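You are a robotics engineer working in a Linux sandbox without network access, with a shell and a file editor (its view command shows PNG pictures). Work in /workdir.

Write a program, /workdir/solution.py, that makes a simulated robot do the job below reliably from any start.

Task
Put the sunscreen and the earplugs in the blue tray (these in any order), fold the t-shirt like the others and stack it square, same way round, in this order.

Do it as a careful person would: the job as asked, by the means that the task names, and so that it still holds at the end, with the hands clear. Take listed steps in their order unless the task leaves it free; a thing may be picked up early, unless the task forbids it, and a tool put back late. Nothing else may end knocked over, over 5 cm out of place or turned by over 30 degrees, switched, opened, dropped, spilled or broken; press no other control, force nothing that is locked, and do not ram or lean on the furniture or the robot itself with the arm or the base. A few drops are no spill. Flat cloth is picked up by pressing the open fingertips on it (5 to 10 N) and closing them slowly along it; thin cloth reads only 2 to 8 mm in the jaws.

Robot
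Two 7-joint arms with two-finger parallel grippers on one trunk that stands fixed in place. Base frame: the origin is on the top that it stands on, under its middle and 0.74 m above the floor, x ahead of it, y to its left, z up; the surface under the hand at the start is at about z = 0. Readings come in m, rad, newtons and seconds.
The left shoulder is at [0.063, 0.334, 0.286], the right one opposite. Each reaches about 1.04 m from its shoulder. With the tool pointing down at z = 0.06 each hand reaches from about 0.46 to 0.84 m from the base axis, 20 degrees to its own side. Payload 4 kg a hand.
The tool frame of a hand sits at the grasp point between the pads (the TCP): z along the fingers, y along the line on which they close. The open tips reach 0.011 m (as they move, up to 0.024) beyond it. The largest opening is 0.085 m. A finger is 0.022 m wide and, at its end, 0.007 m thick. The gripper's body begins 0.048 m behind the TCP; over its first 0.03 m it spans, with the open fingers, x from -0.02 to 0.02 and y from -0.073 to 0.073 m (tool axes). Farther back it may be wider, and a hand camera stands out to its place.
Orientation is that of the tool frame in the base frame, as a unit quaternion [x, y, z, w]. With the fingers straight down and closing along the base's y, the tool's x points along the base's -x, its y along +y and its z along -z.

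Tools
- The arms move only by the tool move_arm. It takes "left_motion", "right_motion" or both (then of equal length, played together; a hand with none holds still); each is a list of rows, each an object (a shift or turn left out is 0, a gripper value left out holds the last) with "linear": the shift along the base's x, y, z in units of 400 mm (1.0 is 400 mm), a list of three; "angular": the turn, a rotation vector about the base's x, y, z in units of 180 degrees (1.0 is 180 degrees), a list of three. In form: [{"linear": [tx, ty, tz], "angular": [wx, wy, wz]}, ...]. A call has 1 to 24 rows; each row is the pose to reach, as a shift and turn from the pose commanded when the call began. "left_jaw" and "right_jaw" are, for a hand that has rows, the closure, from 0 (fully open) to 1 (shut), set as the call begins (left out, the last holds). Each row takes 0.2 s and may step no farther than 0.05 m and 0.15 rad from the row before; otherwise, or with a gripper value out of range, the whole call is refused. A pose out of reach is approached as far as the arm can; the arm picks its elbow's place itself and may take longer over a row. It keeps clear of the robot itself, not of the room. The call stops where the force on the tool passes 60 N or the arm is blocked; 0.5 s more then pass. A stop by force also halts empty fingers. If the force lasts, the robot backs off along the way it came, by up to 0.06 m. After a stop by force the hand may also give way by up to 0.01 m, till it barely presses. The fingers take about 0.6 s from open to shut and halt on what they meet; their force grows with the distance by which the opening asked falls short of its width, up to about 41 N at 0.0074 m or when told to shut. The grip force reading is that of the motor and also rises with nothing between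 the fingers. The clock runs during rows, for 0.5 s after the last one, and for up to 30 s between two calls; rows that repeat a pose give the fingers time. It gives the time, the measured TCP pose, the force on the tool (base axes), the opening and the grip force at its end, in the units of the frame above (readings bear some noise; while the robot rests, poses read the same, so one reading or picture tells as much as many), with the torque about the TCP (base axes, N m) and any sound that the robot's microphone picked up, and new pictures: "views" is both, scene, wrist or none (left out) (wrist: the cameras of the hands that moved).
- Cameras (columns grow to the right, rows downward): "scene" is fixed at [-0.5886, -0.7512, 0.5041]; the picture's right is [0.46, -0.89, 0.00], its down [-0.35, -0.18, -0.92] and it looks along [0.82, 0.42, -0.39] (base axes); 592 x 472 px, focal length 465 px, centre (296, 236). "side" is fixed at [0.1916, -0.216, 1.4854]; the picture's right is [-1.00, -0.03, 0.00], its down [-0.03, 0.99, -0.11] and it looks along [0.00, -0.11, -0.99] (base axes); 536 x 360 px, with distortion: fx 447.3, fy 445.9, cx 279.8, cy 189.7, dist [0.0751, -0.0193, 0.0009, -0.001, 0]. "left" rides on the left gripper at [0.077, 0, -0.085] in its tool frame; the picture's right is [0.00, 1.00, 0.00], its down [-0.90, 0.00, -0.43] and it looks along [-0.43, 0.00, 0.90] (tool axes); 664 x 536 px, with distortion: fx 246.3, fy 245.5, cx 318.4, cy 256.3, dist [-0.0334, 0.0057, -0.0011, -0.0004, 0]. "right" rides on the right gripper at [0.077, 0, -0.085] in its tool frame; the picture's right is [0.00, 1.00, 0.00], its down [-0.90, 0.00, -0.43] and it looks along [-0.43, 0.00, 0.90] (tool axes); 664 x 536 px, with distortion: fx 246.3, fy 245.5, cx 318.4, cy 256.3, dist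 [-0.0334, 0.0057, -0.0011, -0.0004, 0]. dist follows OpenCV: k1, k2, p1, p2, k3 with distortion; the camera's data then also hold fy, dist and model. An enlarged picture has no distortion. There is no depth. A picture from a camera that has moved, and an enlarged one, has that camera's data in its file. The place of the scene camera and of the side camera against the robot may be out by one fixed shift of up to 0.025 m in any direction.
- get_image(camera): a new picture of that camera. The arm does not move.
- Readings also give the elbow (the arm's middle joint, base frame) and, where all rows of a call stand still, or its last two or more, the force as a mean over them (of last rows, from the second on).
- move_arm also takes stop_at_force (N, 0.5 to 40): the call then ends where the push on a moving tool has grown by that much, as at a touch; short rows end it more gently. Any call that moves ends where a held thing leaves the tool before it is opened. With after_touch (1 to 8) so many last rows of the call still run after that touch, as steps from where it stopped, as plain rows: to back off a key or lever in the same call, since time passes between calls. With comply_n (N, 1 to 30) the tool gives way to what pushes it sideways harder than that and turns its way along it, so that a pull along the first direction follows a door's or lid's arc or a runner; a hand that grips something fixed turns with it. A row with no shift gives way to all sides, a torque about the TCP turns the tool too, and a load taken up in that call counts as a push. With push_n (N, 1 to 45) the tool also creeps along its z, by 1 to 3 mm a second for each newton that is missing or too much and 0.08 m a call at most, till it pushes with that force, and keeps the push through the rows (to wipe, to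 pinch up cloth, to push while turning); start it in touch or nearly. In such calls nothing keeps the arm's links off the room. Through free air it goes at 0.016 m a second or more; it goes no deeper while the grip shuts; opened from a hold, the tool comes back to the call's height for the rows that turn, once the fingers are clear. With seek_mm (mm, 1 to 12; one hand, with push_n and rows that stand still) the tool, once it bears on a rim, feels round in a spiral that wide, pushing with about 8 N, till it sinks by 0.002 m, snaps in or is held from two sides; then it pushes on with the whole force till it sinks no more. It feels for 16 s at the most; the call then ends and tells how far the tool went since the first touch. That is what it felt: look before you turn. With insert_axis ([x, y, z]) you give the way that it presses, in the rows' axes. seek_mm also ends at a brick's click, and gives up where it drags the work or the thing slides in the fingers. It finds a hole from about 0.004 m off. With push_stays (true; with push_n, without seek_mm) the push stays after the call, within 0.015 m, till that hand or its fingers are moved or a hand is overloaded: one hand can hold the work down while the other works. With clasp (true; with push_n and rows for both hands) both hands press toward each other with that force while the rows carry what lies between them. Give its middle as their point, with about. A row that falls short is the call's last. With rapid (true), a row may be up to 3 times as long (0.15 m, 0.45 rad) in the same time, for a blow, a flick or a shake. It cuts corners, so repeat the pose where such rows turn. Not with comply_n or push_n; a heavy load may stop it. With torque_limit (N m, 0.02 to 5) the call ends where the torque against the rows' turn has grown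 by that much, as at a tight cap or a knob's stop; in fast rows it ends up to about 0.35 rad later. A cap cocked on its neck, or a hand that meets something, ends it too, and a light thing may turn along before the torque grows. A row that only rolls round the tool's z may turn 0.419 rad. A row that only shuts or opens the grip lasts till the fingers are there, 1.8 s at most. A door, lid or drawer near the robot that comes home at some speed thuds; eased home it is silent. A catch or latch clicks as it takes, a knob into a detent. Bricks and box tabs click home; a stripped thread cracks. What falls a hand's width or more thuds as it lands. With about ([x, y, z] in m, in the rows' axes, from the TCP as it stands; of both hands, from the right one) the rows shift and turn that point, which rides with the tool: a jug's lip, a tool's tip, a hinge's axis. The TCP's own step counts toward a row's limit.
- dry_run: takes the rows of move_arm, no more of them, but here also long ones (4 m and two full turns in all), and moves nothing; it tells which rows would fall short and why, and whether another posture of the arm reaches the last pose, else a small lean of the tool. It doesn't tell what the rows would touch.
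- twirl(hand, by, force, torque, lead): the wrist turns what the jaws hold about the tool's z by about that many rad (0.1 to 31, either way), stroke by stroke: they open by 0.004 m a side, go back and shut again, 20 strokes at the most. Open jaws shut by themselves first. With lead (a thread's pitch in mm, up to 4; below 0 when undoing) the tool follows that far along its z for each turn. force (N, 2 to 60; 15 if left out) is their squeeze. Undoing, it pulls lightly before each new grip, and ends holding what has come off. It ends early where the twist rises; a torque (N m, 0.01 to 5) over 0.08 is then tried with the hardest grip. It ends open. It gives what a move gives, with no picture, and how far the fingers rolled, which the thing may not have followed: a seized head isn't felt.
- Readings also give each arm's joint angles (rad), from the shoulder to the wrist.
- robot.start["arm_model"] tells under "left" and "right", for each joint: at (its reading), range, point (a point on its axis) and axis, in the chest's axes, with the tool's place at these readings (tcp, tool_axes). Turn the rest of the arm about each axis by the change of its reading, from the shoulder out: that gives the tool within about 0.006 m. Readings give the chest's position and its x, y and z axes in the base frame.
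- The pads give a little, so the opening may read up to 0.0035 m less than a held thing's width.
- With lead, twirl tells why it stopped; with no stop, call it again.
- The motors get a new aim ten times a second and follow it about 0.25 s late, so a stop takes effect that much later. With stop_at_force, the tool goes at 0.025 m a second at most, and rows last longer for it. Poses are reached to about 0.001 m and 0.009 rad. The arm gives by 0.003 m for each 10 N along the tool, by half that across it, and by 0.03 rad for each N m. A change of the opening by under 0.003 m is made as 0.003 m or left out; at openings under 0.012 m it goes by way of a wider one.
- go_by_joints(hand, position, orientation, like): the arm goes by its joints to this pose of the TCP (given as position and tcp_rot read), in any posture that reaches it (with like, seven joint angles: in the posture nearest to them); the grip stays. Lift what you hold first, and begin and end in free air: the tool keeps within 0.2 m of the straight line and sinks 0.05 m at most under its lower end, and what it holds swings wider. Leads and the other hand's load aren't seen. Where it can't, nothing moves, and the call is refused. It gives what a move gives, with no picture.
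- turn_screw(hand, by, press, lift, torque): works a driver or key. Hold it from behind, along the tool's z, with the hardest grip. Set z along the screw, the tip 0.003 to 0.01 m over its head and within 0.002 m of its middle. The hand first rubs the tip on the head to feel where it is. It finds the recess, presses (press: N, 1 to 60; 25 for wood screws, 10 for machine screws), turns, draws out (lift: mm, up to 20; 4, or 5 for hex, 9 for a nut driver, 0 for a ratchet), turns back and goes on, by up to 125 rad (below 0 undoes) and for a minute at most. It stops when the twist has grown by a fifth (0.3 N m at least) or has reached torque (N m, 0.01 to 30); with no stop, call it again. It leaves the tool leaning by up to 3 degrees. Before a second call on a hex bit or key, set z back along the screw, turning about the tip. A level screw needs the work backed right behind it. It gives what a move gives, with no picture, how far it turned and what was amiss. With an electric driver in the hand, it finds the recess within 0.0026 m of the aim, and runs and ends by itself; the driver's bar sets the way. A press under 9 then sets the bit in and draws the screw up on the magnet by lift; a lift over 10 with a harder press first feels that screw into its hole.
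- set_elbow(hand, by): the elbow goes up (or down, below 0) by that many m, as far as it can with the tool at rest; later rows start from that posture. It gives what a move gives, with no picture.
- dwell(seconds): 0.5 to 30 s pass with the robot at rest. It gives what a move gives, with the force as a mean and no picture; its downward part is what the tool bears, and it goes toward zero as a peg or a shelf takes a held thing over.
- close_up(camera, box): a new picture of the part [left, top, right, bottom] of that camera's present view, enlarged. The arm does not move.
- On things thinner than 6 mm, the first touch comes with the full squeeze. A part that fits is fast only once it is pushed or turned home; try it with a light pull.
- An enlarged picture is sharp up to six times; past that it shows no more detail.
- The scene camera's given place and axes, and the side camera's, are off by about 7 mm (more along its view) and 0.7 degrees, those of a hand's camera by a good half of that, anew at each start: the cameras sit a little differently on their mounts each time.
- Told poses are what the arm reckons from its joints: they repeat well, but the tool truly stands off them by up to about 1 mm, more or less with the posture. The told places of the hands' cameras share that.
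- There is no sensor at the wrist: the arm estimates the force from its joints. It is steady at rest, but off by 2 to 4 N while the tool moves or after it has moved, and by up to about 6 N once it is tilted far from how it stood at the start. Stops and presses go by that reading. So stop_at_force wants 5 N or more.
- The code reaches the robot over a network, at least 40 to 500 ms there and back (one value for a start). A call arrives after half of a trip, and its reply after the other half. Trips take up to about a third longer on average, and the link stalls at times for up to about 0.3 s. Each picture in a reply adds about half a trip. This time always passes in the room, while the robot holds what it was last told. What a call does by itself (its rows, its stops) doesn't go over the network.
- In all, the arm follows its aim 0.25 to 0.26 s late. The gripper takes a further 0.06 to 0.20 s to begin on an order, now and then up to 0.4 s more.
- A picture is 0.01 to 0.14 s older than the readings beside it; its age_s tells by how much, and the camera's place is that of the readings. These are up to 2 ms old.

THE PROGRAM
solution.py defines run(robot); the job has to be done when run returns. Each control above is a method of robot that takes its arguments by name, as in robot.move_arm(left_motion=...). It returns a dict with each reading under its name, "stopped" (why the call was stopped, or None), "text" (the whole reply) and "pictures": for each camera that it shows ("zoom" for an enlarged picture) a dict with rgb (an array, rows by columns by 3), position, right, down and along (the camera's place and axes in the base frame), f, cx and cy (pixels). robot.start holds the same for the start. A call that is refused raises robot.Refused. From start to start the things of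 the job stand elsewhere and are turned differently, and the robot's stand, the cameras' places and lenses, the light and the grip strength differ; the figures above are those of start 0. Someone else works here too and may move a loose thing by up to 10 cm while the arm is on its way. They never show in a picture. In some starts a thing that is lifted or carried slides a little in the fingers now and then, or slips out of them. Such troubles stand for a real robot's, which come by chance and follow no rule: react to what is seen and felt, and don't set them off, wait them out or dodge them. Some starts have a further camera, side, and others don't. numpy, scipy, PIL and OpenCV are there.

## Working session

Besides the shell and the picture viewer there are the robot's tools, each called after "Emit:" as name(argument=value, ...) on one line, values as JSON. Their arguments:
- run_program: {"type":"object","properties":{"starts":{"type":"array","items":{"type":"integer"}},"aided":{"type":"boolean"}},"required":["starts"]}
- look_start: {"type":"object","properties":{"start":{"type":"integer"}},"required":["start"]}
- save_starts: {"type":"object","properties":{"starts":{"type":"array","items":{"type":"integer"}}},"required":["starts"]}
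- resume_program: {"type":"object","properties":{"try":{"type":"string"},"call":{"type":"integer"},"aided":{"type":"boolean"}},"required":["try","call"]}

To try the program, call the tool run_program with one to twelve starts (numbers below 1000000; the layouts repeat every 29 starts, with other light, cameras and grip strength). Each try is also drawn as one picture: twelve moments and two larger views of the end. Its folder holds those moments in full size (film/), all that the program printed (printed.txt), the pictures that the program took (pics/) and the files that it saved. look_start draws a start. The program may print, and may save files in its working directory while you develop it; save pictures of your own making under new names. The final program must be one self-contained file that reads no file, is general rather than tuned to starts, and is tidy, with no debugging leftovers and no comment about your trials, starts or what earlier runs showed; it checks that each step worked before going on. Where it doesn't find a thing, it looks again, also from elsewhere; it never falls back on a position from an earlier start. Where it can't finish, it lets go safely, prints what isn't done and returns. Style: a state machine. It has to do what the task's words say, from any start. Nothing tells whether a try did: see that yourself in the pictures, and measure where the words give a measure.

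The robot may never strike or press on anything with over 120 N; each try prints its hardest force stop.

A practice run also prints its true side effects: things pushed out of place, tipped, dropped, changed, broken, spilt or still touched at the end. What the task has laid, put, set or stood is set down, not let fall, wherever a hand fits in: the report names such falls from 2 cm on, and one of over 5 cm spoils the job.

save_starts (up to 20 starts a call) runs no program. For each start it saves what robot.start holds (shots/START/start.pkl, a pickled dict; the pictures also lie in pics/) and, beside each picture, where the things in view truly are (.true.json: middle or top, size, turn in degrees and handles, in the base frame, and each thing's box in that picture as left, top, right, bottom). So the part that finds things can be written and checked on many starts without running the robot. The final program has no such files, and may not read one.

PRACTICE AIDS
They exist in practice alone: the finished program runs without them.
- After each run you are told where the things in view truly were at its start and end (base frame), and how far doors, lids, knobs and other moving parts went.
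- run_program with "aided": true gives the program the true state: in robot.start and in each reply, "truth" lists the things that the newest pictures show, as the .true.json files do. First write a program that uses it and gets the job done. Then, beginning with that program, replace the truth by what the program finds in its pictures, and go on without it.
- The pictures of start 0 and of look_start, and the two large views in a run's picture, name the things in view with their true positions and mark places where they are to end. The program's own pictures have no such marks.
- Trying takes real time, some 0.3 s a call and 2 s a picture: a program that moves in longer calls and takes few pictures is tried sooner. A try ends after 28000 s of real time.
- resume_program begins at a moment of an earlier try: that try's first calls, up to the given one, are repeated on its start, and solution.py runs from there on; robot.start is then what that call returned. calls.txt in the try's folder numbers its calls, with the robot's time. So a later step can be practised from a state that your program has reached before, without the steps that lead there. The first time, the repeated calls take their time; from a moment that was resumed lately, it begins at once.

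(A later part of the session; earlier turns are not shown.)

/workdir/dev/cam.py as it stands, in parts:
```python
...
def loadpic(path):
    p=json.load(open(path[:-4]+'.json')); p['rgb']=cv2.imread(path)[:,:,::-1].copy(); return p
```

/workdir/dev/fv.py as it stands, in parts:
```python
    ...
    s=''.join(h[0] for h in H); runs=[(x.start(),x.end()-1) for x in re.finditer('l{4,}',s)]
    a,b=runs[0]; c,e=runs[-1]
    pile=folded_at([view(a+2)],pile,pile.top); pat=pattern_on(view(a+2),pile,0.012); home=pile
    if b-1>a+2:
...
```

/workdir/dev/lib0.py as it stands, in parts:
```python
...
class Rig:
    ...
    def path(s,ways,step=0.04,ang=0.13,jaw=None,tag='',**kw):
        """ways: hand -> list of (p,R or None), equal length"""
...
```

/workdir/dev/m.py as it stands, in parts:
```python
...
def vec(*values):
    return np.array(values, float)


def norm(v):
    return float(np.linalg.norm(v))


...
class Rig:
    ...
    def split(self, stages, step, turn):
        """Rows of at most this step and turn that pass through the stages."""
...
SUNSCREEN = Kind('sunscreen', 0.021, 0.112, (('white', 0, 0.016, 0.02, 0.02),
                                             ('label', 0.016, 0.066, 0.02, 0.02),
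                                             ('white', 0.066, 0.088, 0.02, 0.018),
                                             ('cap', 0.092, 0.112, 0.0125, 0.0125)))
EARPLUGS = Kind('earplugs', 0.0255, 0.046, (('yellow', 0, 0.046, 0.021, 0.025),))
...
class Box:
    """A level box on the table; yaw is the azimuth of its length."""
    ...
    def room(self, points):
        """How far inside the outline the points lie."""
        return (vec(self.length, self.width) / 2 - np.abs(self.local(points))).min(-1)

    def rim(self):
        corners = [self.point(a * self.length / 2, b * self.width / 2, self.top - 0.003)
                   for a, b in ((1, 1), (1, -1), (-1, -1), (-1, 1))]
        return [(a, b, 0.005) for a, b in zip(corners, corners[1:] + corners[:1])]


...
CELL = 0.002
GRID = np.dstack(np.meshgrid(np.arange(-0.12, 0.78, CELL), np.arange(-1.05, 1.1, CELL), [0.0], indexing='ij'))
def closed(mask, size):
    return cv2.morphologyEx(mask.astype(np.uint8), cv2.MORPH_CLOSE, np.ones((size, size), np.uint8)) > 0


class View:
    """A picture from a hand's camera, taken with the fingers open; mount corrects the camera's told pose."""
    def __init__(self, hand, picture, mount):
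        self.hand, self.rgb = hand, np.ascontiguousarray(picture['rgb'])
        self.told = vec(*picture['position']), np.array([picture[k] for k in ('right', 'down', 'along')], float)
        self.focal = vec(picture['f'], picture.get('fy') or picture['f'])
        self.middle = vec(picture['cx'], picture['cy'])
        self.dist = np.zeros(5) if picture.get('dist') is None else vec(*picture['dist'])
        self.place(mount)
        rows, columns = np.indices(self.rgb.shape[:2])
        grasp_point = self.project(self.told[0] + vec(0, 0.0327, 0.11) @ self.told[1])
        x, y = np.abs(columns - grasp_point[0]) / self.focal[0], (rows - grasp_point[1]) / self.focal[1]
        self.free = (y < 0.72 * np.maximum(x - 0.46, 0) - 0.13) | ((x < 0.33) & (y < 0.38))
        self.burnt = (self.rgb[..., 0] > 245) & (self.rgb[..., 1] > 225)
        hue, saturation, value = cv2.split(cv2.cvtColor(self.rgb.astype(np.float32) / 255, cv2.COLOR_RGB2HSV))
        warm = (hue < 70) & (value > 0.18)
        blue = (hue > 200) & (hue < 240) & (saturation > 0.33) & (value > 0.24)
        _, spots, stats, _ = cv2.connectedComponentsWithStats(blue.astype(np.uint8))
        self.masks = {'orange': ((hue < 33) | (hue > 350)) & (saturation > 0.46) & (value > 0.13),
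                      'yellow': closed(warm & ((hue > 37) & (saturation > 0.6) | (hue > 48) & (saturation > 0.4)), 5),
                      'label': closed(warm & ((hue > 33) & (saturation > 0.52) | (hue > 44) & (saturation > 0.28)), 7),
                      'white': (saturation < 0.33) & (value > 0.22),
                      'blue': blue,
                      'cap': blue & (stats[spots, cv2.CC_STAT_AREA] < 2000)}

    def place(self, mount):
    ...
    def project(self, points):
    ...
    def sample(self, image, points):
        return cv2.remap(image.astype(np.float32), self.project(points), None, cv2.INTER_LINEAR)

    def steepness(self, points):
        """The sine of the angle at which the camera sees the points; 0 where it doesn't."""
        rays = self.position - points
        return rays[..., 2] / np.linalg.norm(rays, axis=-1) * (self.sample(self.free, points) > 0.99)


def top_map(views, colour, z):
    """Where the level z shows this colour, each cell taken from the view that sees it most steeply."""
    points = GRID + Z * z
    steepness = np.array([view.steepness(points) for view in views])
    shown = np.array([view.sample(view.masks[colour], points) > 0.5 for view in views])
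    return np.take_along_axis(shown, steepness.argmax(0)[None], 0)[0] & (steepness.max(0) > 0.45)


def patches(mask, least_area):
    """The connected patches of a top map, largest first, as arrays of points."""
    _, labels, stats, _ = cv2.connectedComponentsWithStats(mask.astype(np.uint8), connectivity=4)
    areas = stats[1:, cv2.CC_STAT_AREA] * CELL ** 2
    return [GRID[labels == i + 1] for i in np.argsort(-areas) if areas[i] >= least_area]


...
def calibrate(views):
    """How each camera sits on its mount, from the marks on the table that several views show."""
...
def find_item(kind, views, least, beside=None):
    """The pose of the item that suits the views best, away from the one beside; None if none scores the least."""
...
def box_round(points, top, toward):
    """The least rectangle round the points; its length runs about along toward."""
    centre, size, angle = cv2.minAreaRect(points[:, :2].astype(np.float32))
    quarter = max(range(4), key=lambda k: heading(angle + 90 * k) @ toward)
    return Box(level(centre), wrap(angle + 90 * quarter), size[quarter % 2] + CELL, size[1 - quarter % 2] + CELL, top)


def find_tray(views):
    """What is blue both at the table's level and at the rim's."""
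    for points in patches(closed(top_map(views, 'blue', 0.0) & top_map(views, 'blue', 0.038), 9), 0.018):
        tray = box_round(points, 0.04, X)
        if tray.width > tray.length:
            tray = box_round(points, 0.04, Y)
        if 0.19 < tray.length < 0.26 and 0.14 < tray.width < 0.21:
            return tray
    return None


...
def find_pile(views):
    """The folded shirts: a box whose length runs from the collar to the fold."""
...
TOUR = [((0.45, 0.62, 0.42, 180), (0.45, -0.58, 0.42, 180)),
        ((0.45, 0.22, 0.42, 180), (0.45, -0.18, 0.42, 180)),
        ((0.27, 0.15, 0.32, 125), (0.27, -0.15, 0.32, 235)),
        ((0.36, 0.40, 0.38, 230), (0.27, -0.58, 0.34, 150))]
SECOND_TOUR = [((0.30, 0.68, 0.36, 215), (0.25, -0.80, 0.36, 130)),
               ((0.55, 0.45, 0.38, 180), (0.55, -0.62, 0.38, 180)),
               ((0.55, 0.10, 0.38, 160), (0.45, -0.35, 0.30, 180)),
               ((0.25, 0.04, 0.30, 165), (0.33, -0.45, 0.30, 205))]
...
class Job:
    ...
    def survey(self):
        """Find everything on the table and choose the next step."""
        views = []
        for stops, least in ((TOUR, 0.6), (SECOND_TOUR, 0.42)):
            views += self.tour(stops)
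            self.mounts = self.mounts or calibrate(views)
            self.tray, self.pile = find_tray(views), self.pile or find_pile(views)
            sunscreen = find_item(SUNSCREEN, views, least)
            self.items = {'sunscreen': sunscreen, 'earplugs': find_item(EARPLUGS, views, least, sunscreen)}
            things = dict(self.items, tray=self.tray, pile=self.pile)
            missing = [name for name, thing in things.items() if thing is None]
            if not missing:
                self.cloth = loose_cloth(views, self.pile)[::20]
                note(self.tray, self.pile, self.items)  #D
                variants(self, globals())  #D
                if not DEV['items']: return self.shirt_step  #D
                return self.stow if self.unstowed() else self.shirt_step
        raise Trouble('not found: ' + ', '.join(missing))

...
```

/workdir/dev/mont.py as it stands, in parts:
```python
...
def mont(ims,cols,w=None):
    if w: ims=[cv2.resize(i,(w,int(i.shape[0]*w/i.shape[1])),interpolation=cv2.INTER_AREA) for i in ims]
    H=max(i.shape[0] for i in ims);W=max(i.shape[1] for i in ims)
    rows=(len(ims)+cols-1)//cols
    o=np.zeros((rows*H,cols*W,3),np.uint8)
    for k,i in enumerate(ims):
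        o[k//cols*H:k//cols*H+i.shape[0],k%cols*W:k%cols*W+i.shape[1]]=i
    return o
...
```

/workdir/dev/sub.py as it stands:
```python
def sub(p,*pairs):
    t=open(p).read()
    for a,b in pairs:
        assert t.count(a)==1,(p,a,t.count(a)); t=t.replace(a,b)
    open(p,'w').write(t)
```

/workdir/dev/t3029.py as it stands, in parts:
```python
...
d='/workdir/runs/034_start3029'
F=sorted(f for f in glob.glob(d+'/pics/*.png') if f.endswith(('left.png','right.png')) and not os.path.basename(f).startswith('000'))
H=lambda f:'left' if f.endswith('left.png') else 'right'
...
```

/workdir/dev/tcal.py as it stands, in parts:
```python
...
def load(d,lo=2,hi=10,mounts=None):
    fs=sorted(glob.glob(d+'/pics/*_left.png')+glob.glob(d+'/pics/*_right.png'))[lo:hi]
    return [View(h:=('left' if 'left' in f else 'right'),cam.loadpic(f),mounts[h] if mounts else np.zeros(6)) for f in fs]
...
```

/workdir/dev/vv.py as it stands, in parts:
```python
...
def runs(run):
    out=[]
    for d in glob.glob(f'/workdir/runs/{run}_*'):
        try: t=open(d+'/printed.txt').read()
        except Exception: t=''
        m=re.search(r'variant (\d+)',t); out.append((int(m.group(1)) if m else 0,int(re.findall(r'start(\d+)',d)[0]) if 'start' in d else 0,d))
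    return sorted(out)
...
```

View /workdir/dev/o.png

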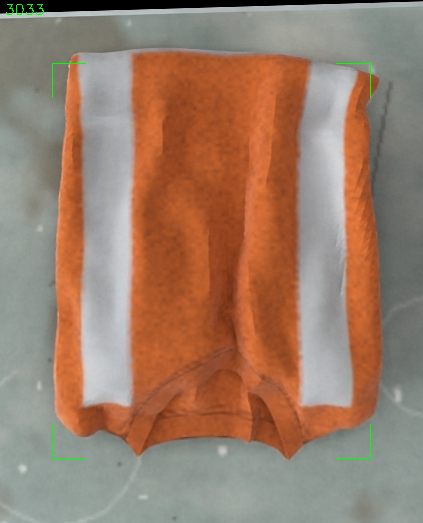

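Emit:
run_program(starts=[3040,3041,3042,3043,3044,3045,3046,3047,3048,3049,3050,3051])

```text
start 3040: the program ran to its end; ended at 374 s after 186 calls; force stops 0; side effects: none; picture: runs/036_start3040/film.png
truly, at the start (base frame, m): sunscreen middle [0.132, 0.031, 0.056], turned -141.0 degrees; blue tray top [0.44, -0.33, 0.004], turned 90.0 degrees; earplugs middle [0.065, -0.187, 0.023], turned 146.0 degrees; orange t-shirt middle [0.39, 0.13, 0.011], its own corners (two of the hem, then the upper outer ends) [[0.626, -0.146, 0.002], [0.589, 0.33, 0.001], [0.264, 0.493, 0.009], [0.317, -0.195, 0.001]], the middle of its top edge [0.192, 0.158, 0.002], 65% lying open; blue tray middle [0.44, -0.33, 0.02], turned 90.0 degrees
truly, at the end (base frame, m): sunscreen middle [0.383, -0.356, 0.06], turned 144.0 degrees; blue tray top [0.44, -0.33, 0.004], turned 90.0 degrees; earplugs middle [0.494, -0.328, 0.027], turned 86.0 degrees; orange t-shirt middle [0.491, 0.689, 0.053], its own corners (two of the hem, then the upper outer ends) [[0.36, 0.611, 0.056], [0.36, 0.738, 0.044], [0.396, 0.658, 0.051], [0.385, 0.677, 0.059]], the middle of its top edge [0.307, 0.686, 0.041], 29% lying open; blue tray middle [0.44, -0.33, 0.02], turned 90.0 degrees
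Done.

start 3041: the program ran to its end; ended at 332 s after 175 calls; force stops 0; side effects: none; picture: runs/036_start3041/film.png
truly, at the start (base frame, m): sunscreen middle [0.072, -0.633, 0.056], turned -28.0 degrees; blue tray top [0.39, -0.78, 0.004], turned 90.0 degrees; earplugs middle [0.072, -0.723, 0.023], turned 24.0 degrees; orange t-shirt middle [0.375, -0.318, 0.011], its own corners (two of the hem, then the upper outer ends) [[0.613, -0.593, 0.002], [0.573, -0.117, 0.001], [0.246, 0.044, 0.009], [0.304, -0.644, 0.001]], the middle of its top edge [0.177, -0.292, 0.002], 65% lying open; blue tray middle [0.39, -0.78, 0.02], turned 90.0 degrees
truly, at the end (base frame, m): sunscreen middle [0.335, -0.807, 0.06], turned 2.0 degrees; blue tray top [0.39, -0.78, 0.004], turned 90.0 degrees; earplugs middle [0.447, -0.782, 0.027], turned 99.0 degrees; orange t-shirt middle [0.366, 0.243, 0.054], its own corners (two of the hem, then the upper outer ends) [[0.241, 0.152, 0.044], [0.239, 0.274, 0.044], [0.262, 0.232, 0.049], [0.271, 0.234, 0.063]], the middle of its top edge [0.187, 0.218, 0.041], 28% lying open; folded orange t-shirt middle [0.339, 0.236, 0.029], turned 95.0 degrees; folded orange t-shirt middle [0.343, 0.242, 0.01], turned 92.0 degrees; blue tray middle [0.39, -0.78, 0.02], turned 90.0 degrees; padlock middle [0.03, -0.52, 0.008], turned -93.0 degrees
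Done.

start 3042: the program ran to its end; ended at 436 s after 211 calls; force stops 0; side effects: none; picture: runs/036_start3042/film.png
truly, at the start (base frame, m): sunscreen middle [0.118, -0.224, 0.056], turned -114.0 degrees; blue tray top [0.44, -0.68, 0.004], turned 90.0 degrees; earplugs middle [0.074, -0.638, 0.023], turned -88.0 degrees; orange t-shirt middle [0.417, -0.229, 0.011], its own corners (two of the hem, then the upper outer ends) [[0.654, -0.505, 0.002], [0.616, -0.029, 0.001], [0.29, 0.134, 0.009], [0.344, -0.554, 0.001]], the middle of its top edge [0.219, -0.201, 0.002], 66% lying open; blue tray middle [0.44, -0.68, 0.02], turned 90.0 degrees
truly, at the end (base frame, m): sunscreen middle [0.381, -0.706, 0.06], turned 156.0 degrees; blue tray top [0.44, -0.68, 0.004], turned 90.0 degrees; earplugs middle [0.495, -0.677, 0.028], turned -72.0 degrees; orange t-shirt middle [0.387, 0.38, 0.053], its own corners (two of the hem, then the upper outer ends) [[0.241, 0.34, 0.045], [0.314, 0.447, 0.062], [0.304, 0.449, 0.053], [0.288, 0.402, 0.053]], the middle of its top edge [0.213, 0.426, 0.041], 29% lying open; folded orange t-shirt middle [0.361, 0.383, 0.029], turned 76.0 degrees; folded orange t-shirt middle [0.367, 0.387, 0.01], turned 74.0 degrees; blue tray middle [0.44, -0.68, 0.02], turned 90.0 degrees; padlock middle [0.08, -0.42, 0.008], turned -93.0 degrees
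Trouble: a move ended early: stopped in row 8 (right hand): the held thing left the tool; the commanded pose is now the measured one.
Done.

start 3043: the program ran to its end; ended at 460 s after 193 calls; force stops 0; side effects: none; picture: runs/036_start3043/film.png
truly, at the start (base frame, m): sunscreen middle [0.138, 0.008, 0.056], turned -165.0 degrees; blue tray top [0.44, -0.33, 0.004], turned 90.0 degrees; earplugs middle [0.127, -0.202, 0.023], turned 132.0 degrees; orange t-shirt middle [0.406, 0.122, 0.011], its own corners (two of the hem, then the upper outer ends) [[0.65, -0.147, 0.002], [0.599, 0.327, 0.001], [0.269, 0.481, 0.009], [0.342, -0.205, 0.001]], the middle of its top edge [0.207, 0.144, 0.002], 65% lying open; blue tray middle [0.44, -0.33, 0.02], turned 90.0 degrees
truly, at the end (base frame, m): sunscreen middle [0.386, -0.353, 0.06], turned 120.0 degrees; blue tray top [0.44, -0.33, 0.004], turned 90.0 degrees; earplugs middle [0.497, -0.329, 0.027], turned 72.0 degrees; orange t-shirt middle [0.436, 0.72, 0.053], its own corners (two of the hem, then the upper outer ends) [[0.324, 0.613, 0.055], [0.278, 0.788, 0.043], [0.325, 0.706, 0.047], [0.349, 0.67, 0.063]], the middle of its top edge [0.267, 0.67, 0.041], 29% lying open; blue tray middle [0.44, -0.33, 0.02], turned 90.0 degrees
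Done.

start 3044: the program ran to its end; ended at 382 s after 185 calls; force stops 0; side effects: none; picture: runs/036_start3044/film.png
truly, at the start (base frame, m): sunscreen middle [0.161, 0.175, 0.056], turned 118.0 degrees; blue tray top [0.44, -0.33, 0.004], turned 90.0 degrees; earplugs middle [0.108, -0.205, 0.023], turned -32.0 degrees; orange t-shirt middle [0.395, 0.132, 0.011], its own corners (two of the hem, then the upper outer ends) [[0.619, -0.155, 0.002], [0.604, 0.322, 0.001], [0.286, 0.5, 0.009], [0.308, -0.189, 0.001]], the middle of its top edge [0.199, 0.169, 0.002], 65% lying open; blue tray middle [0.44, -0.33, 0.02], turned 90.0 degrees
truly, at the end (base frame, m): sunscreen middle [0.387, -0.355, 0.06], turned 43.0 degrees; blue tray top [0.44, -0.33, 0.004], turned 90.0 degrees; earplugs middle [0.498, -0.332, 0.027], turned -107.0 degrees; orange t-shirt middle [0.41, 0.712, 0.052], its own corners (two of the hem, then the upper outer ends) [[0.299, 0.637, 0.044], [0.284, 0.76, 0.043], [0.304, 0.698, 0.04], [0.316, 0.631, 0.063]], the middle of its top edge [0.224, 0.683, 0.041], 29% lying open; blue tray middle [0.44, -0.33, 0.02], turned 90.0 degrees
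Done.

start 3045: the program ran to its end; ended at 371 s after 193 calls; force stops 0; side effects: none; picture: runs/036_start3045/film.png
truly, at the start (base frame, m): sunscreen middle [0.085, -0.174, 0.056], turned 50.0 degrees; blue tray top [0.44, -0.73, 0.004], turned 90.0 degrees; earplugs middle [0.081, -0.612, 0.023], turned 139.0 degrees; orange t-shirt middle [0.414, -0.278, 0.011], its own corners (two of the hem, then the upper outer ends) [[0.64, -0.563, 0.002], [0.62, -0.086, 0.001], [0.301, 0.089, 0.009], [0.329, -0.6, 0.001]], the middle of its top edge [0.217, -0.243, 0.002], 65% lying open; blue tray middle [0.44, -0.73, 0.02], turned 90.0 degrees
truly, at the end (base frame, m): sunscreen middle [0.388, -0.756, 0.06], turned -114.0 degrees; blue tray top [0.44, -0.73, 0.004], turned 90.0 degrees; earplugs middle [0.494, -0.732, 0.027], turned -150.0 degrees; orange t-shirt middle [0.391, 0.303, 0.053], its own corners (two of the hem, then the upper outer ends) [[0.251, 0.205, 0.049], [0.269, 0.344, 0.05], [0.295, 0.308, 0.045], [0.314, 0.302, 0.052]], the middle of its top edge [0.217, 0.282, 0.041], 29% lying open; folded orange t-shirt middle [0.366, 0.308, 0.029], turned 92.0 degrees; folded orange t-shirt middle [0.37, 0.314, 0.01], turned 90.0 degrees; blue tray middle [0.44, -0.73, 0.02], turned 90.0 degrees; padlock middle [0.08, -0.47, 0.008], turned -93.0 degrees
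Done.

start 3046: the program ran to its end; ended at 902 s after 350 calls; force stops 0; side effects: none; picture: runs/036_start3046/film.png
truly, at the start (base frame, m): sunscreen middle [0.103, 0.07, 0.056], turned 37.0 degrees; blue tray top [0.44, -0.33, 0.004], turned 90.0 degrees; earplugs middle [0.172, -0.163, 0.023], turned 22.0 degrees; orange t-shirt middle [0.417, 0.148, 0.011], its own corners (two of the hem, then the upper outer ends) [[0.656, -0.126, 0.002], [0.614, 0.35, 0.002], [0.287, 0.51, 0.009], [0.347, -0.178, 0.001]], the middle of its top edge [0.218, 0.174, 0.002], 66% lying open; blue tray middle [0.44, -0.33, 0.02], turned 90.0 degrees
truly, at the end (base frame, m): sunscreen middle [0.384, -0.354, 0.06], turned -37.0 degrees; blue tray top [0.44, -0.33, 0.004], turned 90.0 degrees; earplugs middle [0.496, -0.333, 0.027], turned -38.0 degrees; orange t-shirt middle [0.417, 0.148, 0.011], its own corners (two of the hem, then the upper outer ends) [[0.656, -0.126, 0.002], [0.614, 0.35, 0.002], [0.287, 0.51, 0.009], [0.347, -0.178, 0.001]], the middle of its top edge [0.218, 0.174, 0.002], 66% lying open; blue tray middle [0.44, -0.33, 0.02], turned 90.0 degrees; padlock middle [0.08, -0.07, 0.008], turned -93.0 degrees
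Trouble: not found: tray.
Trouble: not found: tray.
Trouble: not found: tray.
Trouble: not found: tray.
Trouble: not found: tray.
Trouble: not found: tray.
Trouble: not found: tray.
Trouble: not found: tray.
Trouble: not found: tray.
Not done: sunscreen not in the tray; earplugs not in the tray; the t-shirt is not folded and stacked.

start 3047: the program ran to its end; ended at 421 s after 187 calls; force stops 0; side effects: none; picture: runs/036_start3047/film.png
truly, at the start (base frame, m): sunscreen middle [0.059, -0.099, 0.056], turned 32.0 degrees; blue tray top [0.44, -0.43, 0.004], turned 90.0 degrees; earplugs middle [0.18, -0.278, 0.023], turned 151.0 degrees; orange t-shirt middle [0.434, 0.035, 0.011], its own corners (two of the hem, then the upper outer ends) [[0.665, -0.246, 0.002], [0.637, 0.231, 0.001], [0.315, 0.401, 0.009], [0.354, -0.288, 0.001]], the middle of its top edge [0.236, 0.067, 0.002], 65% lying open; blue tray middle [0.44, -0.43, 0.02], turned 90.0 degrees
truly, at the end (base frame, m): sunscreen middle [0.383, -0.454, 0.06], turned -73.0 degrees; blue tray top [0.44, -0.43, 0.004], turned 90.0 degrees; earplugs middle [0.493, -0.43, 0.027], turned 120.0 degrees; orange t-shirt middle [0.49, 0.634, 0.052], its own corners (two of the hem, then the upper outer ends) [[0.363, 0.531, 0.046], [0.336, 0.682, 0.044], [0.401, 0.601, 0.045], [0.404, 0.619, 0.053]], the middle of its top edge [0.311, 0.608, 0.041], 29% lying open; blue tray middle [0.44, -0.43, 0.02], turned 90.0 degrees; folded orange t-shirt middle [0.467, 0.628, 0.029], turned 97.0 degrees
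Done.

start 3048: the program ran to its end; ended at 417 s after 186 calls; force stops 0; side effects: none; picture: runs/036_start3048/film.png
truly, at the start (base frame, m): sunscreen middle [0.163, 0.118, 0.056], turned -116.0 degrees; blue tray top [0.44, -0.33, 0.004], turned 90.0 degrees; earplugs middle [0.014, 0.165, 0.023], turned 28.0 degrees; orange t-shirt middle [0.417, 0.148, 0.011], its own corners (two of the hem, then the upper outer ends) [[0.656, -0.126, 0.002], [0.614, 0.35, 0.002], [0.287, 0.51, 0.009], [0.347, -0.178, 0.001]], the middle of its top edge [0.218, 0.174, 0.002], 66% lying open; blue tray middle [0.44, -0.33, 0.02], turned 90.0 degrees
truly, at the end (base frame, m): sunscreen middle [0.385, -0.351, 0.06], turned 170.0 degrees; blue tray top [0.44, -0.33, 0.004], turned 90.0 degrees; earplugs middle [0.495, -0.328, 0.027], turned -91.0 degrees; orange t-shirt middle [0.425, 0.747, 0.052], its own corners (two of the hem, then the upper outer ends) [[0.318, 0.638, 0.043], [0.321, 0.782, 0.047], [0.315, 0.733, 0.042], [0.313, 0.715, 0.057]], the middle of its top edge [0.235, 0.708, 0.043], 30% lying open; blue tray middle [0.44, -0.33, 0.02], turned 90.0 degrees
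Done.

start 3049: the program ran to its end; ended at 376 s after 186 calls; force stops 0; side effects: none; picture: runs/036_start3049/film.png
truly, at the start (base frame, m): sunscreen middle [0.103, 0.094, 0.056], turned -121.0 degrees; blue tray top [0.44, -0.33, 0.004], turned 90.0 degrees; earplugs middle [0.151, -0.189, 0.023], turned 70.0 degrees; orange t-shirt middle [0.433, 0.133, 0.011], its own corners (two of the hem, then the upper outer ends) [[0.658, -0.153, 0.002], [0.641, 0.324, 0.001], [0.322, 0.501, 0.009], [0.347, -0.188, 0.001]], the middle of its top edge [0.237, 0.169, 0.002], 65% lying open; blue tray middle [0.44, -0.33, 0.02], turned 90.0 degrees
truly, at the end (base frame, m): sunscreen middle [0.386, -0.354, 0.06], turned 149.0 degrees; blue tray top [0.44, -0.33, 0.004], turned 90.0 degrees; earplugs middle [0.497, -0.329, 0.027], turned 10.0 degrees; orange t-shirt middle [0.433, 0.704, 0.053], its own corners (two of the hem, then the upper outer ends) [[0.291, 0.601, 0.051], [0.31, 0.76, 0.045], [0.331, 0.692, 0.052], [0.33, 0.681, 0.063]], the middle of its top edge [0.252, 0.7, 0.041], 29% lying open; blue tray middle [0.44, -0.33, 0.02], turned 90.0 degrees
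Done.

start 3050: the program ran to its end; ended at 366 s after 186 calls; force stops 0; side effects: none; picture: runs/036_start3050/film.png
truly, at the start (base frame, m): sunscreen middle [0.047, 0.128, 0.056], turned 22.0 degrees; blue tray top [0.44, -0.33, 0.004], turned 90.0 degrees; earplugs middle [0.224, -0.259, 0.023], turned -135.0 degrees; orange t-shirt middle [0.42, 0.127, 0.011], its own corners (two of the hem, then the upper outer ends) [[0.667, -0.14, 0.002], [0.611, 0.334, 0.001], [0.28, 0.485, 0.009], [0.359, -0.201, 0.001]], the middle of its top edge [0.221, 0.147, 0.002], 65% lying open; blue tray middle [0.44, -0.33, 0.02], turned 90.0 degrees
truly, at the end (base frame, m): sunscreen middle [0.386, -0.353, 0.06], turned -68.0 degrees; blue tray top [0.44, -0.33, 0.004], turned 90.0 degrees; earplugs middle [0.495, -0.326, 0.027], turned -165.0 degrees; orange t-shirt middle [0.468, 0.709, 0.054], its own corners (two of the hem, then the upper outer ends) [[0.365, 0.607, 0.049], [0.356, 0.749, 0.054], [0.362, 0.702, 0.052], [0.391, 0.68, 0.061]], the middle of its top edge [0.281, 0.669, 0.041], 30% lying open; blue tray middle [0.44, -0.33, 0.02], turned 90.0 degrees
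Done.

start 3051: the program ran to its end; ended at 398 s after 186 calls; force stops 0; side effects: none; picture: runs/036_start3051/film.png
truly, at the start (base frame, m): sunscreen middle [0.088, 0.222, 0.056], turned -18.0 degrees; blue tray top [0.44, -0.43, 0.004], turned 90.0 degrees; earplugs middle [0.112, -0.066, 0.023], turned 114.0 degrees; orange t-shirt middle [0.441, 0.028, 0.011], its own corners (two of the hem, then the upper outer ends) [[0.672, -0.252, 0.002], [0.643, 0.225, 0.001], [0.321, 0.394, 0.009], [0.362, -0.295, 0.001]], the middle of its top edge [0.243, 0.06, 0.002], 65% lying open; blue tray middle [0.44, -0.43, 0.02], turned 90.0 degrees
truly, at the end (base frame, m): sunscreen middle [0.387, -0.454, 0.06], turned -108.0 degrees; blue tray top [0.44, -0.43, 0.004], turned 90.0 degrees; earplugs middle [0.498, -0.429, 0.027], turned 115.0 degrees; orange t-shirt middle [0.391, 0.629, 0.055], its own corners (two of the hem, then the upper outer ends) [[0.272, 0.569, 0.044], [0.242, 0.689, 0.043], [0.312, 0.617, 0.043], [0.296, 0.615, 0.063]], the middle of its top edge [0.219, 0.602, 0.041], 28% lying open; blue tray middle [0.44, -0.43, 0.02], turned 90.0 degrees; folded orange t-shirt middle [0.369, 0.618, 0.029], turned 95.0 degrees; folded orange t-shirt middle [0.373, 0.623, 0.01], turned 92.0 degrees
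Done.
```

```bash
cd /workdir/dev; cat > ttray.py <<'E'
import sys,glob,os; sys.path.insert(0,'/workdir/dev')
import m,cam; from m import *; from mont import mont
m.note=lambda *a: None
d='/workdir/runs/036_start3046'
F=sorted(f for f in glob.glob(d+'/pics/*.png') if f.endswith(('left.png','right.png')) and not os.path.basename(f).startswith('000'))
H=lambda f:'left' if f.endswith('left.png') else 'right'
print([os.path.basename(f)[:5] for f in F[:48]])
V=[View(H(f),cam.loadpic(f),np.zeros(6)) for f in F[:8]]; M=calibrate(V); ims=[]
for lo in (0,11,22):
    V=[View(H(f),cam.loadpic(f),M[H(f)]) for f in F[lo:lo+8]]
    mask=closed(top_map(V,'blue',0.0)&top_map(V,'blue',0.038),9)
    print([(round(len(p)*CELL**2,4),box_round(p,0.04,X)) for p in patches(mask,0.002)])
    ims.append(cv2.resize(np.dstack([(mask*255).astype(np.uint8)]*3)[200:360,280:440][::-1,::-1],(400,400)))
    v=V[3]; P=GRID[200:360,280:440][::-1,::-1]; 
    ims.append(cv2.resize(cv2.remap(v.rgb[:,:,::-1].copy(),v.project(P+Z*0.02),None,cv2.INTER_LINEAR),(400,400)))
    hsv=cv2.cvtColor(v.rgb.astype(np.float32)/255,cv2.COLOR_RGB2HSV); t=Box(vec(.44,-.33,0),0,.2,.15,0); Q=GRID[t.room(GRID)>0]
    print([np.round(np.percentile(v.sample(hsv[...,k],Q[None]),[5,25,50,75,95]),2) for k in range(3)])
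cv2.imwrite('o.png',mont(ims[::2]+ims[1::2],3))
E
python ttray.py
```

```text
['006_l', '007_r', '010_l', '011_r', '013_l', '014_r', '017_l', '018_r', '026_r', '029_r', '031_r', '049_l', '050_r', '052_l', '054_r', '056_l', '057_r', '060_l', '061_r', '066_l', '067_r', '070_l', '071_r', '073_l', '074_r', '077_l', '078_r', '085_r', '088_r', '090_r', '106_l', '107_r', '109_l', '110_r', '113_l', '114_r', '116_l', '117_r', '122_l', '123_r', '125_l', '126_r', '129_l', '130_r', '132_l', '133_r', '140_l', '141_r']
[(0.0336, Box(centre=array([ 0.43900001, -0.32999998,  0.        ]), yaw=0.0, length=0.21999996495246887, width=0.166000004529953, top=0.04))]
[array([220.44, 221.23, 221.92, 222.75, 224.04]), array([0.38, 0.41, 0.43, 0.46, 0.5 ]), array([0.25, 0.29, 0.35, 0.43, 0.51])]
[(0.0196, Box(centre=array([ 0.45399994, -0.33000001,  0.        ]), yaw=0.0, length=0.1899999339580536, width=0.16599997472763062, top=0.04))]
[array([ 54.01, 219.37, 221.03, 222.15, 224.24]), array([0.16, 0.3 , 0.39, 0.45, 0.5 ]), array([0.22, 0.26, 0.31, 0.42, 0.88])]
[(0.0246, Box(centre=array([ 0.44 , -0.347,  0.   ]), yaw=0.0, length=0.21799999070167542, width=0.1440000195503235, top=0.04))]
[array([  0.  ,   0.  ,   0.  ,  38.51, 220.33]), array([0.  , 0.  , 0.  , 0.06, 0.47]), array([0.  , 0.  , 0.  , 0.26, 0.86])]
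```

View /workdir/dev/o.png

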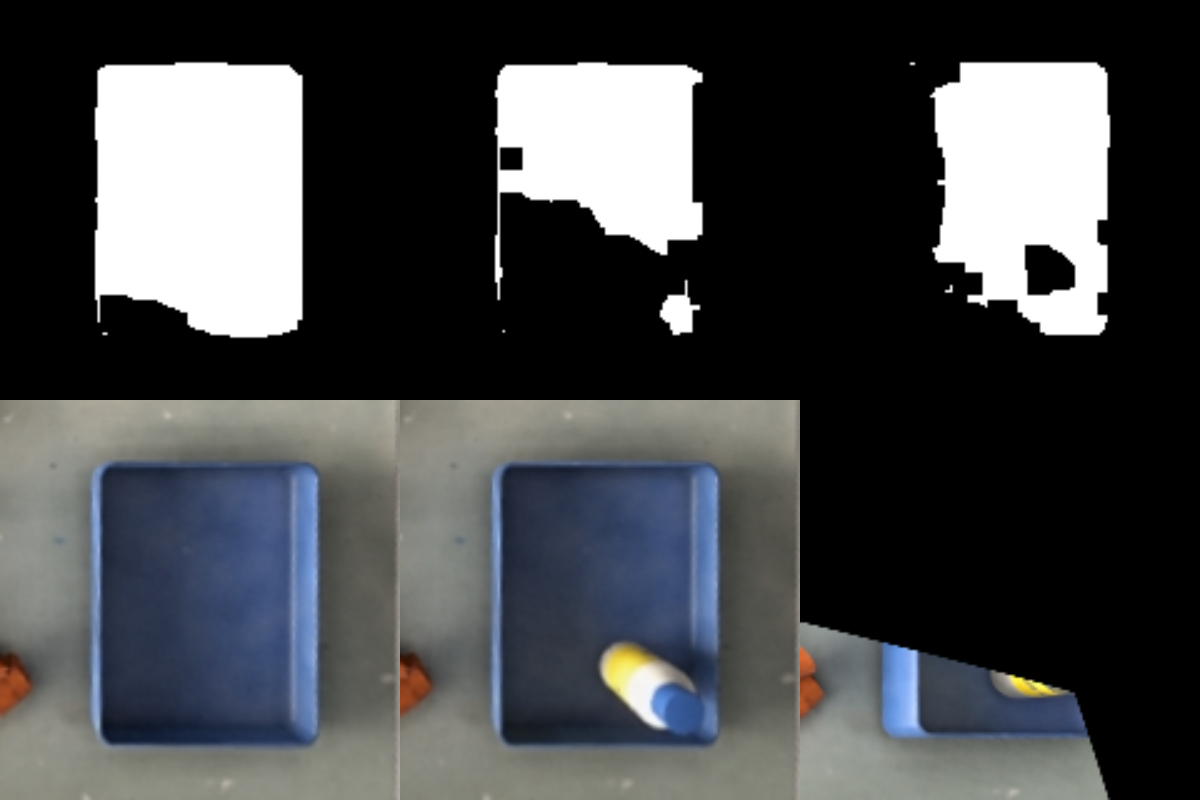

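```bash
cd /workdir/dev; nproc; free -g | head -2; cat > tsurv.py <<'E'
import sys,glob,os,pickle,json; sys.path.insert(0,'/workdir/dev')
import m,cam; from m import *
from multiprocessing import Pool
m.note=lambda *a: None; cv2.setNumThreads(1)
H=lambda f:'left' if f.endswith('left.png') else 'right'
def surveys(d):
    F=sorted(f for f in glob.glob(d+'/pics/*.png') if f.endswith(('left.png','right.png')) and not os.path.basename(f).startswith('000'))
    P=[np.array(json.load(open(f[:-4]+'.json'))['position']) for f in F]
    return [F[i:i+8] for i in range(len(F)-7) if all(norm(P[i+k]-P[k])<0.01 for k in range(8))]
def one(d):
    S=surveys(d)[:4]; out=[]
    if not S: return out
    M=calibrate([View(H(f),cam.loadpic(f),np.zeros(6)) for f in S[0]])
    return [(d,S,M)]
if __name__=='__main__':
    D=[d for r in ('029','030','031','032','033','034','036') for d in sorted(glob.glob(f'/workdir/runs/{r}_start*'))]
    R=sum(Pool(os.cpu_count()).map(one,D),[]); pickle.dump(R,open('surveys.pkl','wb')); print(len(R),sum(len(r[1]) for r in R))
E
time timeout 560 python tsurv.py
```

```text
2
               total        used        free      shared  buff/cache   available
Mem:               3           0           3           0           0           3
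74 296
real	4m6.380s
user	6m56.262s
sys	0m38.687s
```

```bash
cd /workdir/dev; mkdir -p /tmp/tm; cat > tcache.py <<'E'
import sys,os,pickle; sys.path.insert(0,'/workdir/dev')
import m,cam; from m import *
from multiprocessing import Pool
cv2.setNumThreads(1)
H=lambda f:'left' if f.endswith('left.png') else 'right'
TR={i:(0.44,-0.33) for i in range(29)}; TR.update({2:(.44,-.43),6:(.44,-.43),19:(.44,-.43),7:(.44,-.68),26:(.44,-.68),8:(.39,-.68),25:(.39,-.78),**{i:(.44,-.73) for i in (0,9,11,16,17)}})
def one(r):
    d,S,M=r; c=TR[int(d.split('start')[-1])%29]
    i,j=round((c[0]+0.12)/CELL),round((c[1]+1.05)/CELL); G=GRID[i-110:i+110,j-110:j+110]
    for k,F in enumerate(S):
        V=[View(H(f),cam.loadpic(f),M[H(f)]) for f in F[1::2]+F[2:6:2]]; out=[]
        for z in (0.0,0.038):
            st=np.array([v.steepness(G+Z*z) for v in V]); sh=np.array([v.sample(v.rgb,G+Z*z) for v in V])
            out.append((np.take_along_axis(sh,st.argmax(0)[None,...,None],0)[0]*(st.max(0)>0.45)[...,None]).astype(np.uint8))
        np.save(f'/tmp/tm/{os.path.basename(d)}_{k}.npy',np.array(out))
if __name__=='__main__': Pool(2).map(one,pickle.load(open('surveys.pkl','rb')))
E
time python tcache.py; python - <<'E'
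import glob,numpy as np,cv2
R=[]
for f in sorted(glob.glob('/tmp/tm/*_0.npy')):
    a=np.load(f); h=cv2.cvtColor(a[1].astype(np.float32)/255,cv2.COLOR_RGB2HSV)
    ins=h[110-50:110+50,110-38:110+38].reshape(-1,3); o=np.ones((220,220),bool); o[110-66:110+66,110-54:110+54]=0; o[:25]=o[-25:]=0; o[:,:35]=o[:,-35:]=0; out=h[o]
    bl=(out[:,0]>200)&(out[:,0]<245)
    R.append((f[8:-6],*np.percentile(ins[:,1],[3]),*np.percentile(ins[:,2],[3]),*np.percentile(ins[:,0],[3,97]),np.percentile(out[:,1]*bl,97)))
for k,rev in((1,0),(2,0),(3,0),(4,1),(5,1)): print(['in sat3','in val3','hue3','hue97','out sat97'][k-1],[(r[0][-4:],round(float(r[k]),2)) for r in sorted(R,key=lambda r:r[k],reverse=bool(rev))[:7]])
E
```

```text
in sat3 [('t781', 0.35), ('2032', 0.36), ('3046', 0.37), ('3047', 0.37), ('3036', 0.37), ('t886', 0.37), ('3038', 0.39)]
in val3 [('t744', 0.21), ('2032', 0.22), ('3046', 0.22), ('3036', 0.22), ('t733', 0.23), ('t757', 0.24), ('3051', 0.24)]
hue3 [('3041', 215.88), ('t770', 216.0), ('t734', 216.99), ('t884', 217.41), ('t889', 217.5), ('t766', 217.94), ('t792', 218.05)]
hue97 [('t866', 227.14), ('2036', 226.5), ('t758', 226.15), ('t774', 226.05), ('t886', 226.05), ('2035', 225.96), ('2040', 225.88)]
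out sat97 [('t890', 0.2), ('3050', 0.19), ('t738', 0.18), ('2037', 0.18), ('3029', 0.17), ('3039', 0.17), ('t733', 0.17)]
real	1m49.063s
user	3m7.596s
sys	0m3.530s
```

```bash
cd /workdir/dev; cat > tt2.py <<'E'
import sys,glob; sys.path.insert(0,'/workdir/dev')
import m; from m import *
G=np.dstack(np.meshgrid((np.arange(220)-110)*CELL,(np.arange(220)-110)*CELL,[0.0],indexing='ij')); m.GRID=G
def mask(a,s,v):
    h=[cv2.cvtColor(x.astype(np.float32)/255,cv2.COLOR_RGB2HSV) for x in a]
    return np.logical_and(*[(x[...,0]>200)&(x[...,0]<240)&(x[...,1]>s)&(x[...,2]>v) for x in h])
def old(b):
    for p in patches(closed(b,9),0.018):
        t=box_round(p,0.04,X)
        if t.width>t.length: t=box_round(p,0.04,Y)
        if 0.19<t.length<0.26 and 0.14<t.width<0.21: return t
def new(b):
    near=np.dstack(np.meshgrid(*[np.arange(-80,81)*CELL]*2,indexing='ij')); fits=[]
    for yaw in range(-90,90,3):
        t=Box(np.zeros(3),yaw,0.22,0.17,0.04); room=t.room(near)
        inner,outer=(room>0),(room<0)&(room>-0.014); rim=inner&(room<0.014)
        k=(0.5*inner/inner.sum()+0.5*rim/rim.sum()-outer/outer.sum()).astype(np.float32)
        f=cv2.filter2D(b.astype(np.float32),-1,k,borderType=cv2.BORDER_CONSTANT)
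        fits.append((f.max(),replace(t,centre=G.reshape(-1,3)[f.argmax()])))
    s,t=max(fits,key=lambda f:f[0]); t.score=s; return t
A=[np.load(f) for f in sorted(glob.glob('/tmp/tm/*.npy'))]
for name,f,s,v in (('old',old,0.33,0.24),('old',old,0.27,0.1),('old',old,0.42,0.1),('new',new,0.27,0.1),('new',new,0.42,0.1),('new',new,0.33,0.24),('new',new,0.15,0.1)):
    T=[f(mask(a,s,v)) for a in (A if f is old else A[1::2])]; ok=[t for t in T if t]
    print(name,s,v,'missed',len(T)-len(ok),'err',np.round(np.percentile([norm(t.centre) for t in ok],[50,95,100])*1000),'yaw',np.round(np.percentile([abs(t.yaw) for t in ok],[50,95,100]),1),np.round(np.percentile([getattr(t,'score',0) for t in ok],[0,5,50]),2),flush=True)
E
time python tt2.py
```

```text
old 0.33 0.24 missed 3 err [2. 4. 6.] yaw [0. 0. 1.] [0. 0. 0.]
old 0.27 0.1 missed 0 err [2. 4. 6.] yaw [0.  0.  0.8] [0. 0. 0.]
old 0.42 0.1 missed 50 err [2. 5. 7.] yaw [0.  0.  0.8] [0. 0. 0.]
new 0.27 0.1 missed 0 err [2. 4. 4.] yaw [0. 0. 0.] [0.65 0.81 0.88]
new 0.42 0.1 missed 0 err [  3.   7. 148.] yaw [ 0.  0. 60.] [0.04 0.18 0.7 ]
new 0.33 0.24 missed 0 err [2. 4. 8.] yaw [0. 0. 0.] [0.22 0.57 0.83]
new 0.15 0.1 missed 0 err [ 2. 36. 68.] yaw [ 0. 90. 90.] [0.34 0.46 0.82]
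real	6m56.471s
user	6m38.688s
sys	0m0.547s
```

```bash
cd /workdir/dev; python - <<'E'
from sub import sub
sub('src/b_see.py',
("""                      'blue': blue,
""","""                      'blue': blue,
                      'tray': (hue > 200) & (hue < 240) & (saturation > 0.27) & (value > 0.1),
"""),
("""    \"\"\"What is blue both at the table's level and at the rim's.\"\"\"
    for points in patches(closed(top_map(views, 'blue', 0.0) & top_map(views, 'blue', 0.038), 9), 0.018):
""","""    \"\"\"What is blue, in light or shade, both at the table's level and at the rim's.\"\"\"
    for points in patches(closed(top_map(views, 'tray', 0.0) & top_map(views, 'tray', 0.038), 9), 0.018):
"""))
sub('src/d_job.py',
("        for stops, least in ((TOUR, 0.6), (SECOND_TOUR, 0.42)):\n","        for stops, least, last_tray in ((TOUR, 0.6, None), (SECOND_TOUR, 0.42, self.tray)):\n"),
("self.tray, self.pile = find_tray(views), self.pile or find_pile(views)","self.tray, self.pile = find_tray(views) or last_tray, self.pile or find_pile(views)"))
sub('fv.py',("    a,b=runs[0]; c,e=runs[-1]\n","    if not runs: continue\n    a,b=runs[0]; c,e=runs[-1]\n"))
E
python build.py dev m.py a_base b_see c_plan d_job
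cat > tt3.py <<'E'
import sys,pickle; sys.path.insert(0,'/workdir/dev')
import m,cam; from m import *
from tcache import TR,H
m.note=lambda *a: None
for d,S,M in pickle.load(open('surveys.pkl','rb')):
    n=int(d.split('start')[-1])
    if n not in (3046,2032,3036,890,3050,744,2037): continue
    out=[]
    for F in S:
        V=[View(H(f),cam.loadpic(f),M[H(f)]) for f in F]; t=find_tray(V)
        out.append(t and (round(norm(t.centre[:2]-TR[n%29])*1000),round(t.length,3),round(t.width,3)))
    if n==3046:
        s=find_item(SUNSCREEN,V,0.6); e=find_item(EARPLUGS,V,0.6,s); print(s,e)
    print(n,out,flush=True)
E
python tt3.py & python fv.py 036 4 0.0012 last | cut -c1-150; wait
```

```text
744 [(2, 0.224, 0.173), (1, 0.224, 0.174), (2, 0.224, 0.173), (2, 0.222, 0.172)]
2032 [(1, 0.22, 0.168), (1, 0.22, 0.168), (1, 0.22, 0.168), (1, 0.22, 0.168)]
2037 [(1, 0.224, 0.176), (1, 0.226, 0.176), (2, 0.224, 0.178), (1, 0.224, 0.176)]
890 [(2, 0.226, 0.176), (2, 0.224, 0.178), (2, 0.226, 0.178), (2, 0.224, 0.178)]
3036 [(1, 0.22, 0.168), (2, 0.22, 0.17), (2, 0.22, 0.17), (1, 0.22, 0.168)]
Item(kind=Kind(name='sunscreen', radius=0.021, length=0.112, parts=(('white', 0, 0.016, 0.02, 0.02), ('label', 0.016, 0.066, 0.02, 0.02), ('white', 0.066, 0.088, 0.02, 0.018), ('cap', 0.092, 0.112, 0.0125, 0.0125))), centre=array([ 0.3829576 , -0.35541392,  0.06      ]), axis=array([0., 0., 1.]), score=0.8320587062259915) Item(kind=Kind(name='earplugs', radius=0.0255, length=0.046, parts=(('yellow', 0, 0.046, 0.021, 0.025),)), centre=array([ 0.49451451, -0.33390329,  0.027     ]), axis=array([0., 0., 1.]), score=0.9056881333769206)
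3046 [(1, 0.22, 0.172), (1, 0.22, 0.17), (1, 0.22, 0.172), (0, 0.218, 0.17)]
3050 [(4, 0.226, 0.178), (4, 0.226, 0.178), (2, 0.224, 0.178), (3, 0.226, 0.178)]
3040 pile [0.35  0.282] stack [0.367 0.294] over [10, 2] collar end 8 top 0.036 pattern off [4. 8.] 2.0 home 7mm 0deg
3041 pile [0.355 0.287] stack [0.372 0.292] over [4, 2] collar end 5 top 0.036 pattern off [10. 10.] 2.5 home 0mm 0deg
3042 pile [0.354 0.287] stack [0.367 0.295] over [0, 10] collar end 3 top 0.036 pattern off [8. 8.] 1.0 home 0mm 0deg
3043 pile [0.355 0.286] stack [0.363 0.299] over [14, 1] collar end -2 top 0.034 pattern off [12.  8.] 0.5 home 2mm -0deg
3044 pile [0.354 0.286] stack [0.365 0.293] over [6, 4] collar end 5 top 0.034 pattern off [8. 4.] 1.5 home 8mm -2deg
3045 pile [0.354 0.287] stack [0.37  0.302] over [5, 12] collar end 1 top 0.036 pattern off [10. -4.] 1.0 home 2mm 0deg
3047 pile [0.354 0.284] stack [0.363 0.304] over [8, 14] collar end 3 top 0.036 pattern off [8. 2.] 3.0 home 6mm -2deg
3048 pile [0.352 0.284] stack [0.362 0.296] over [8, 7] collar end 17 top 0.036 pattern off [-2.  4.] 3.0 home 8mm 0deg
3049 pile [0.358 0.286] stack [0.365 0.297] over [11, 4] collar end 1 top 0.034 pattern off [8. 4.] 0.5 home 9mm -4deg
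3050 pile [0.356 0.286] stack [0.36  0.296] over [4, 8] collar end 12 top 0.034 pattern off [2. 0.] 1.5 home 3mm -2deg
3051 pile [0.353 0.287] stack [0.364 0.293] over [8, 0] collar end 1 top 0.036 pattern off [ 9. 11.] 3.5 home 2mm 0deg
```

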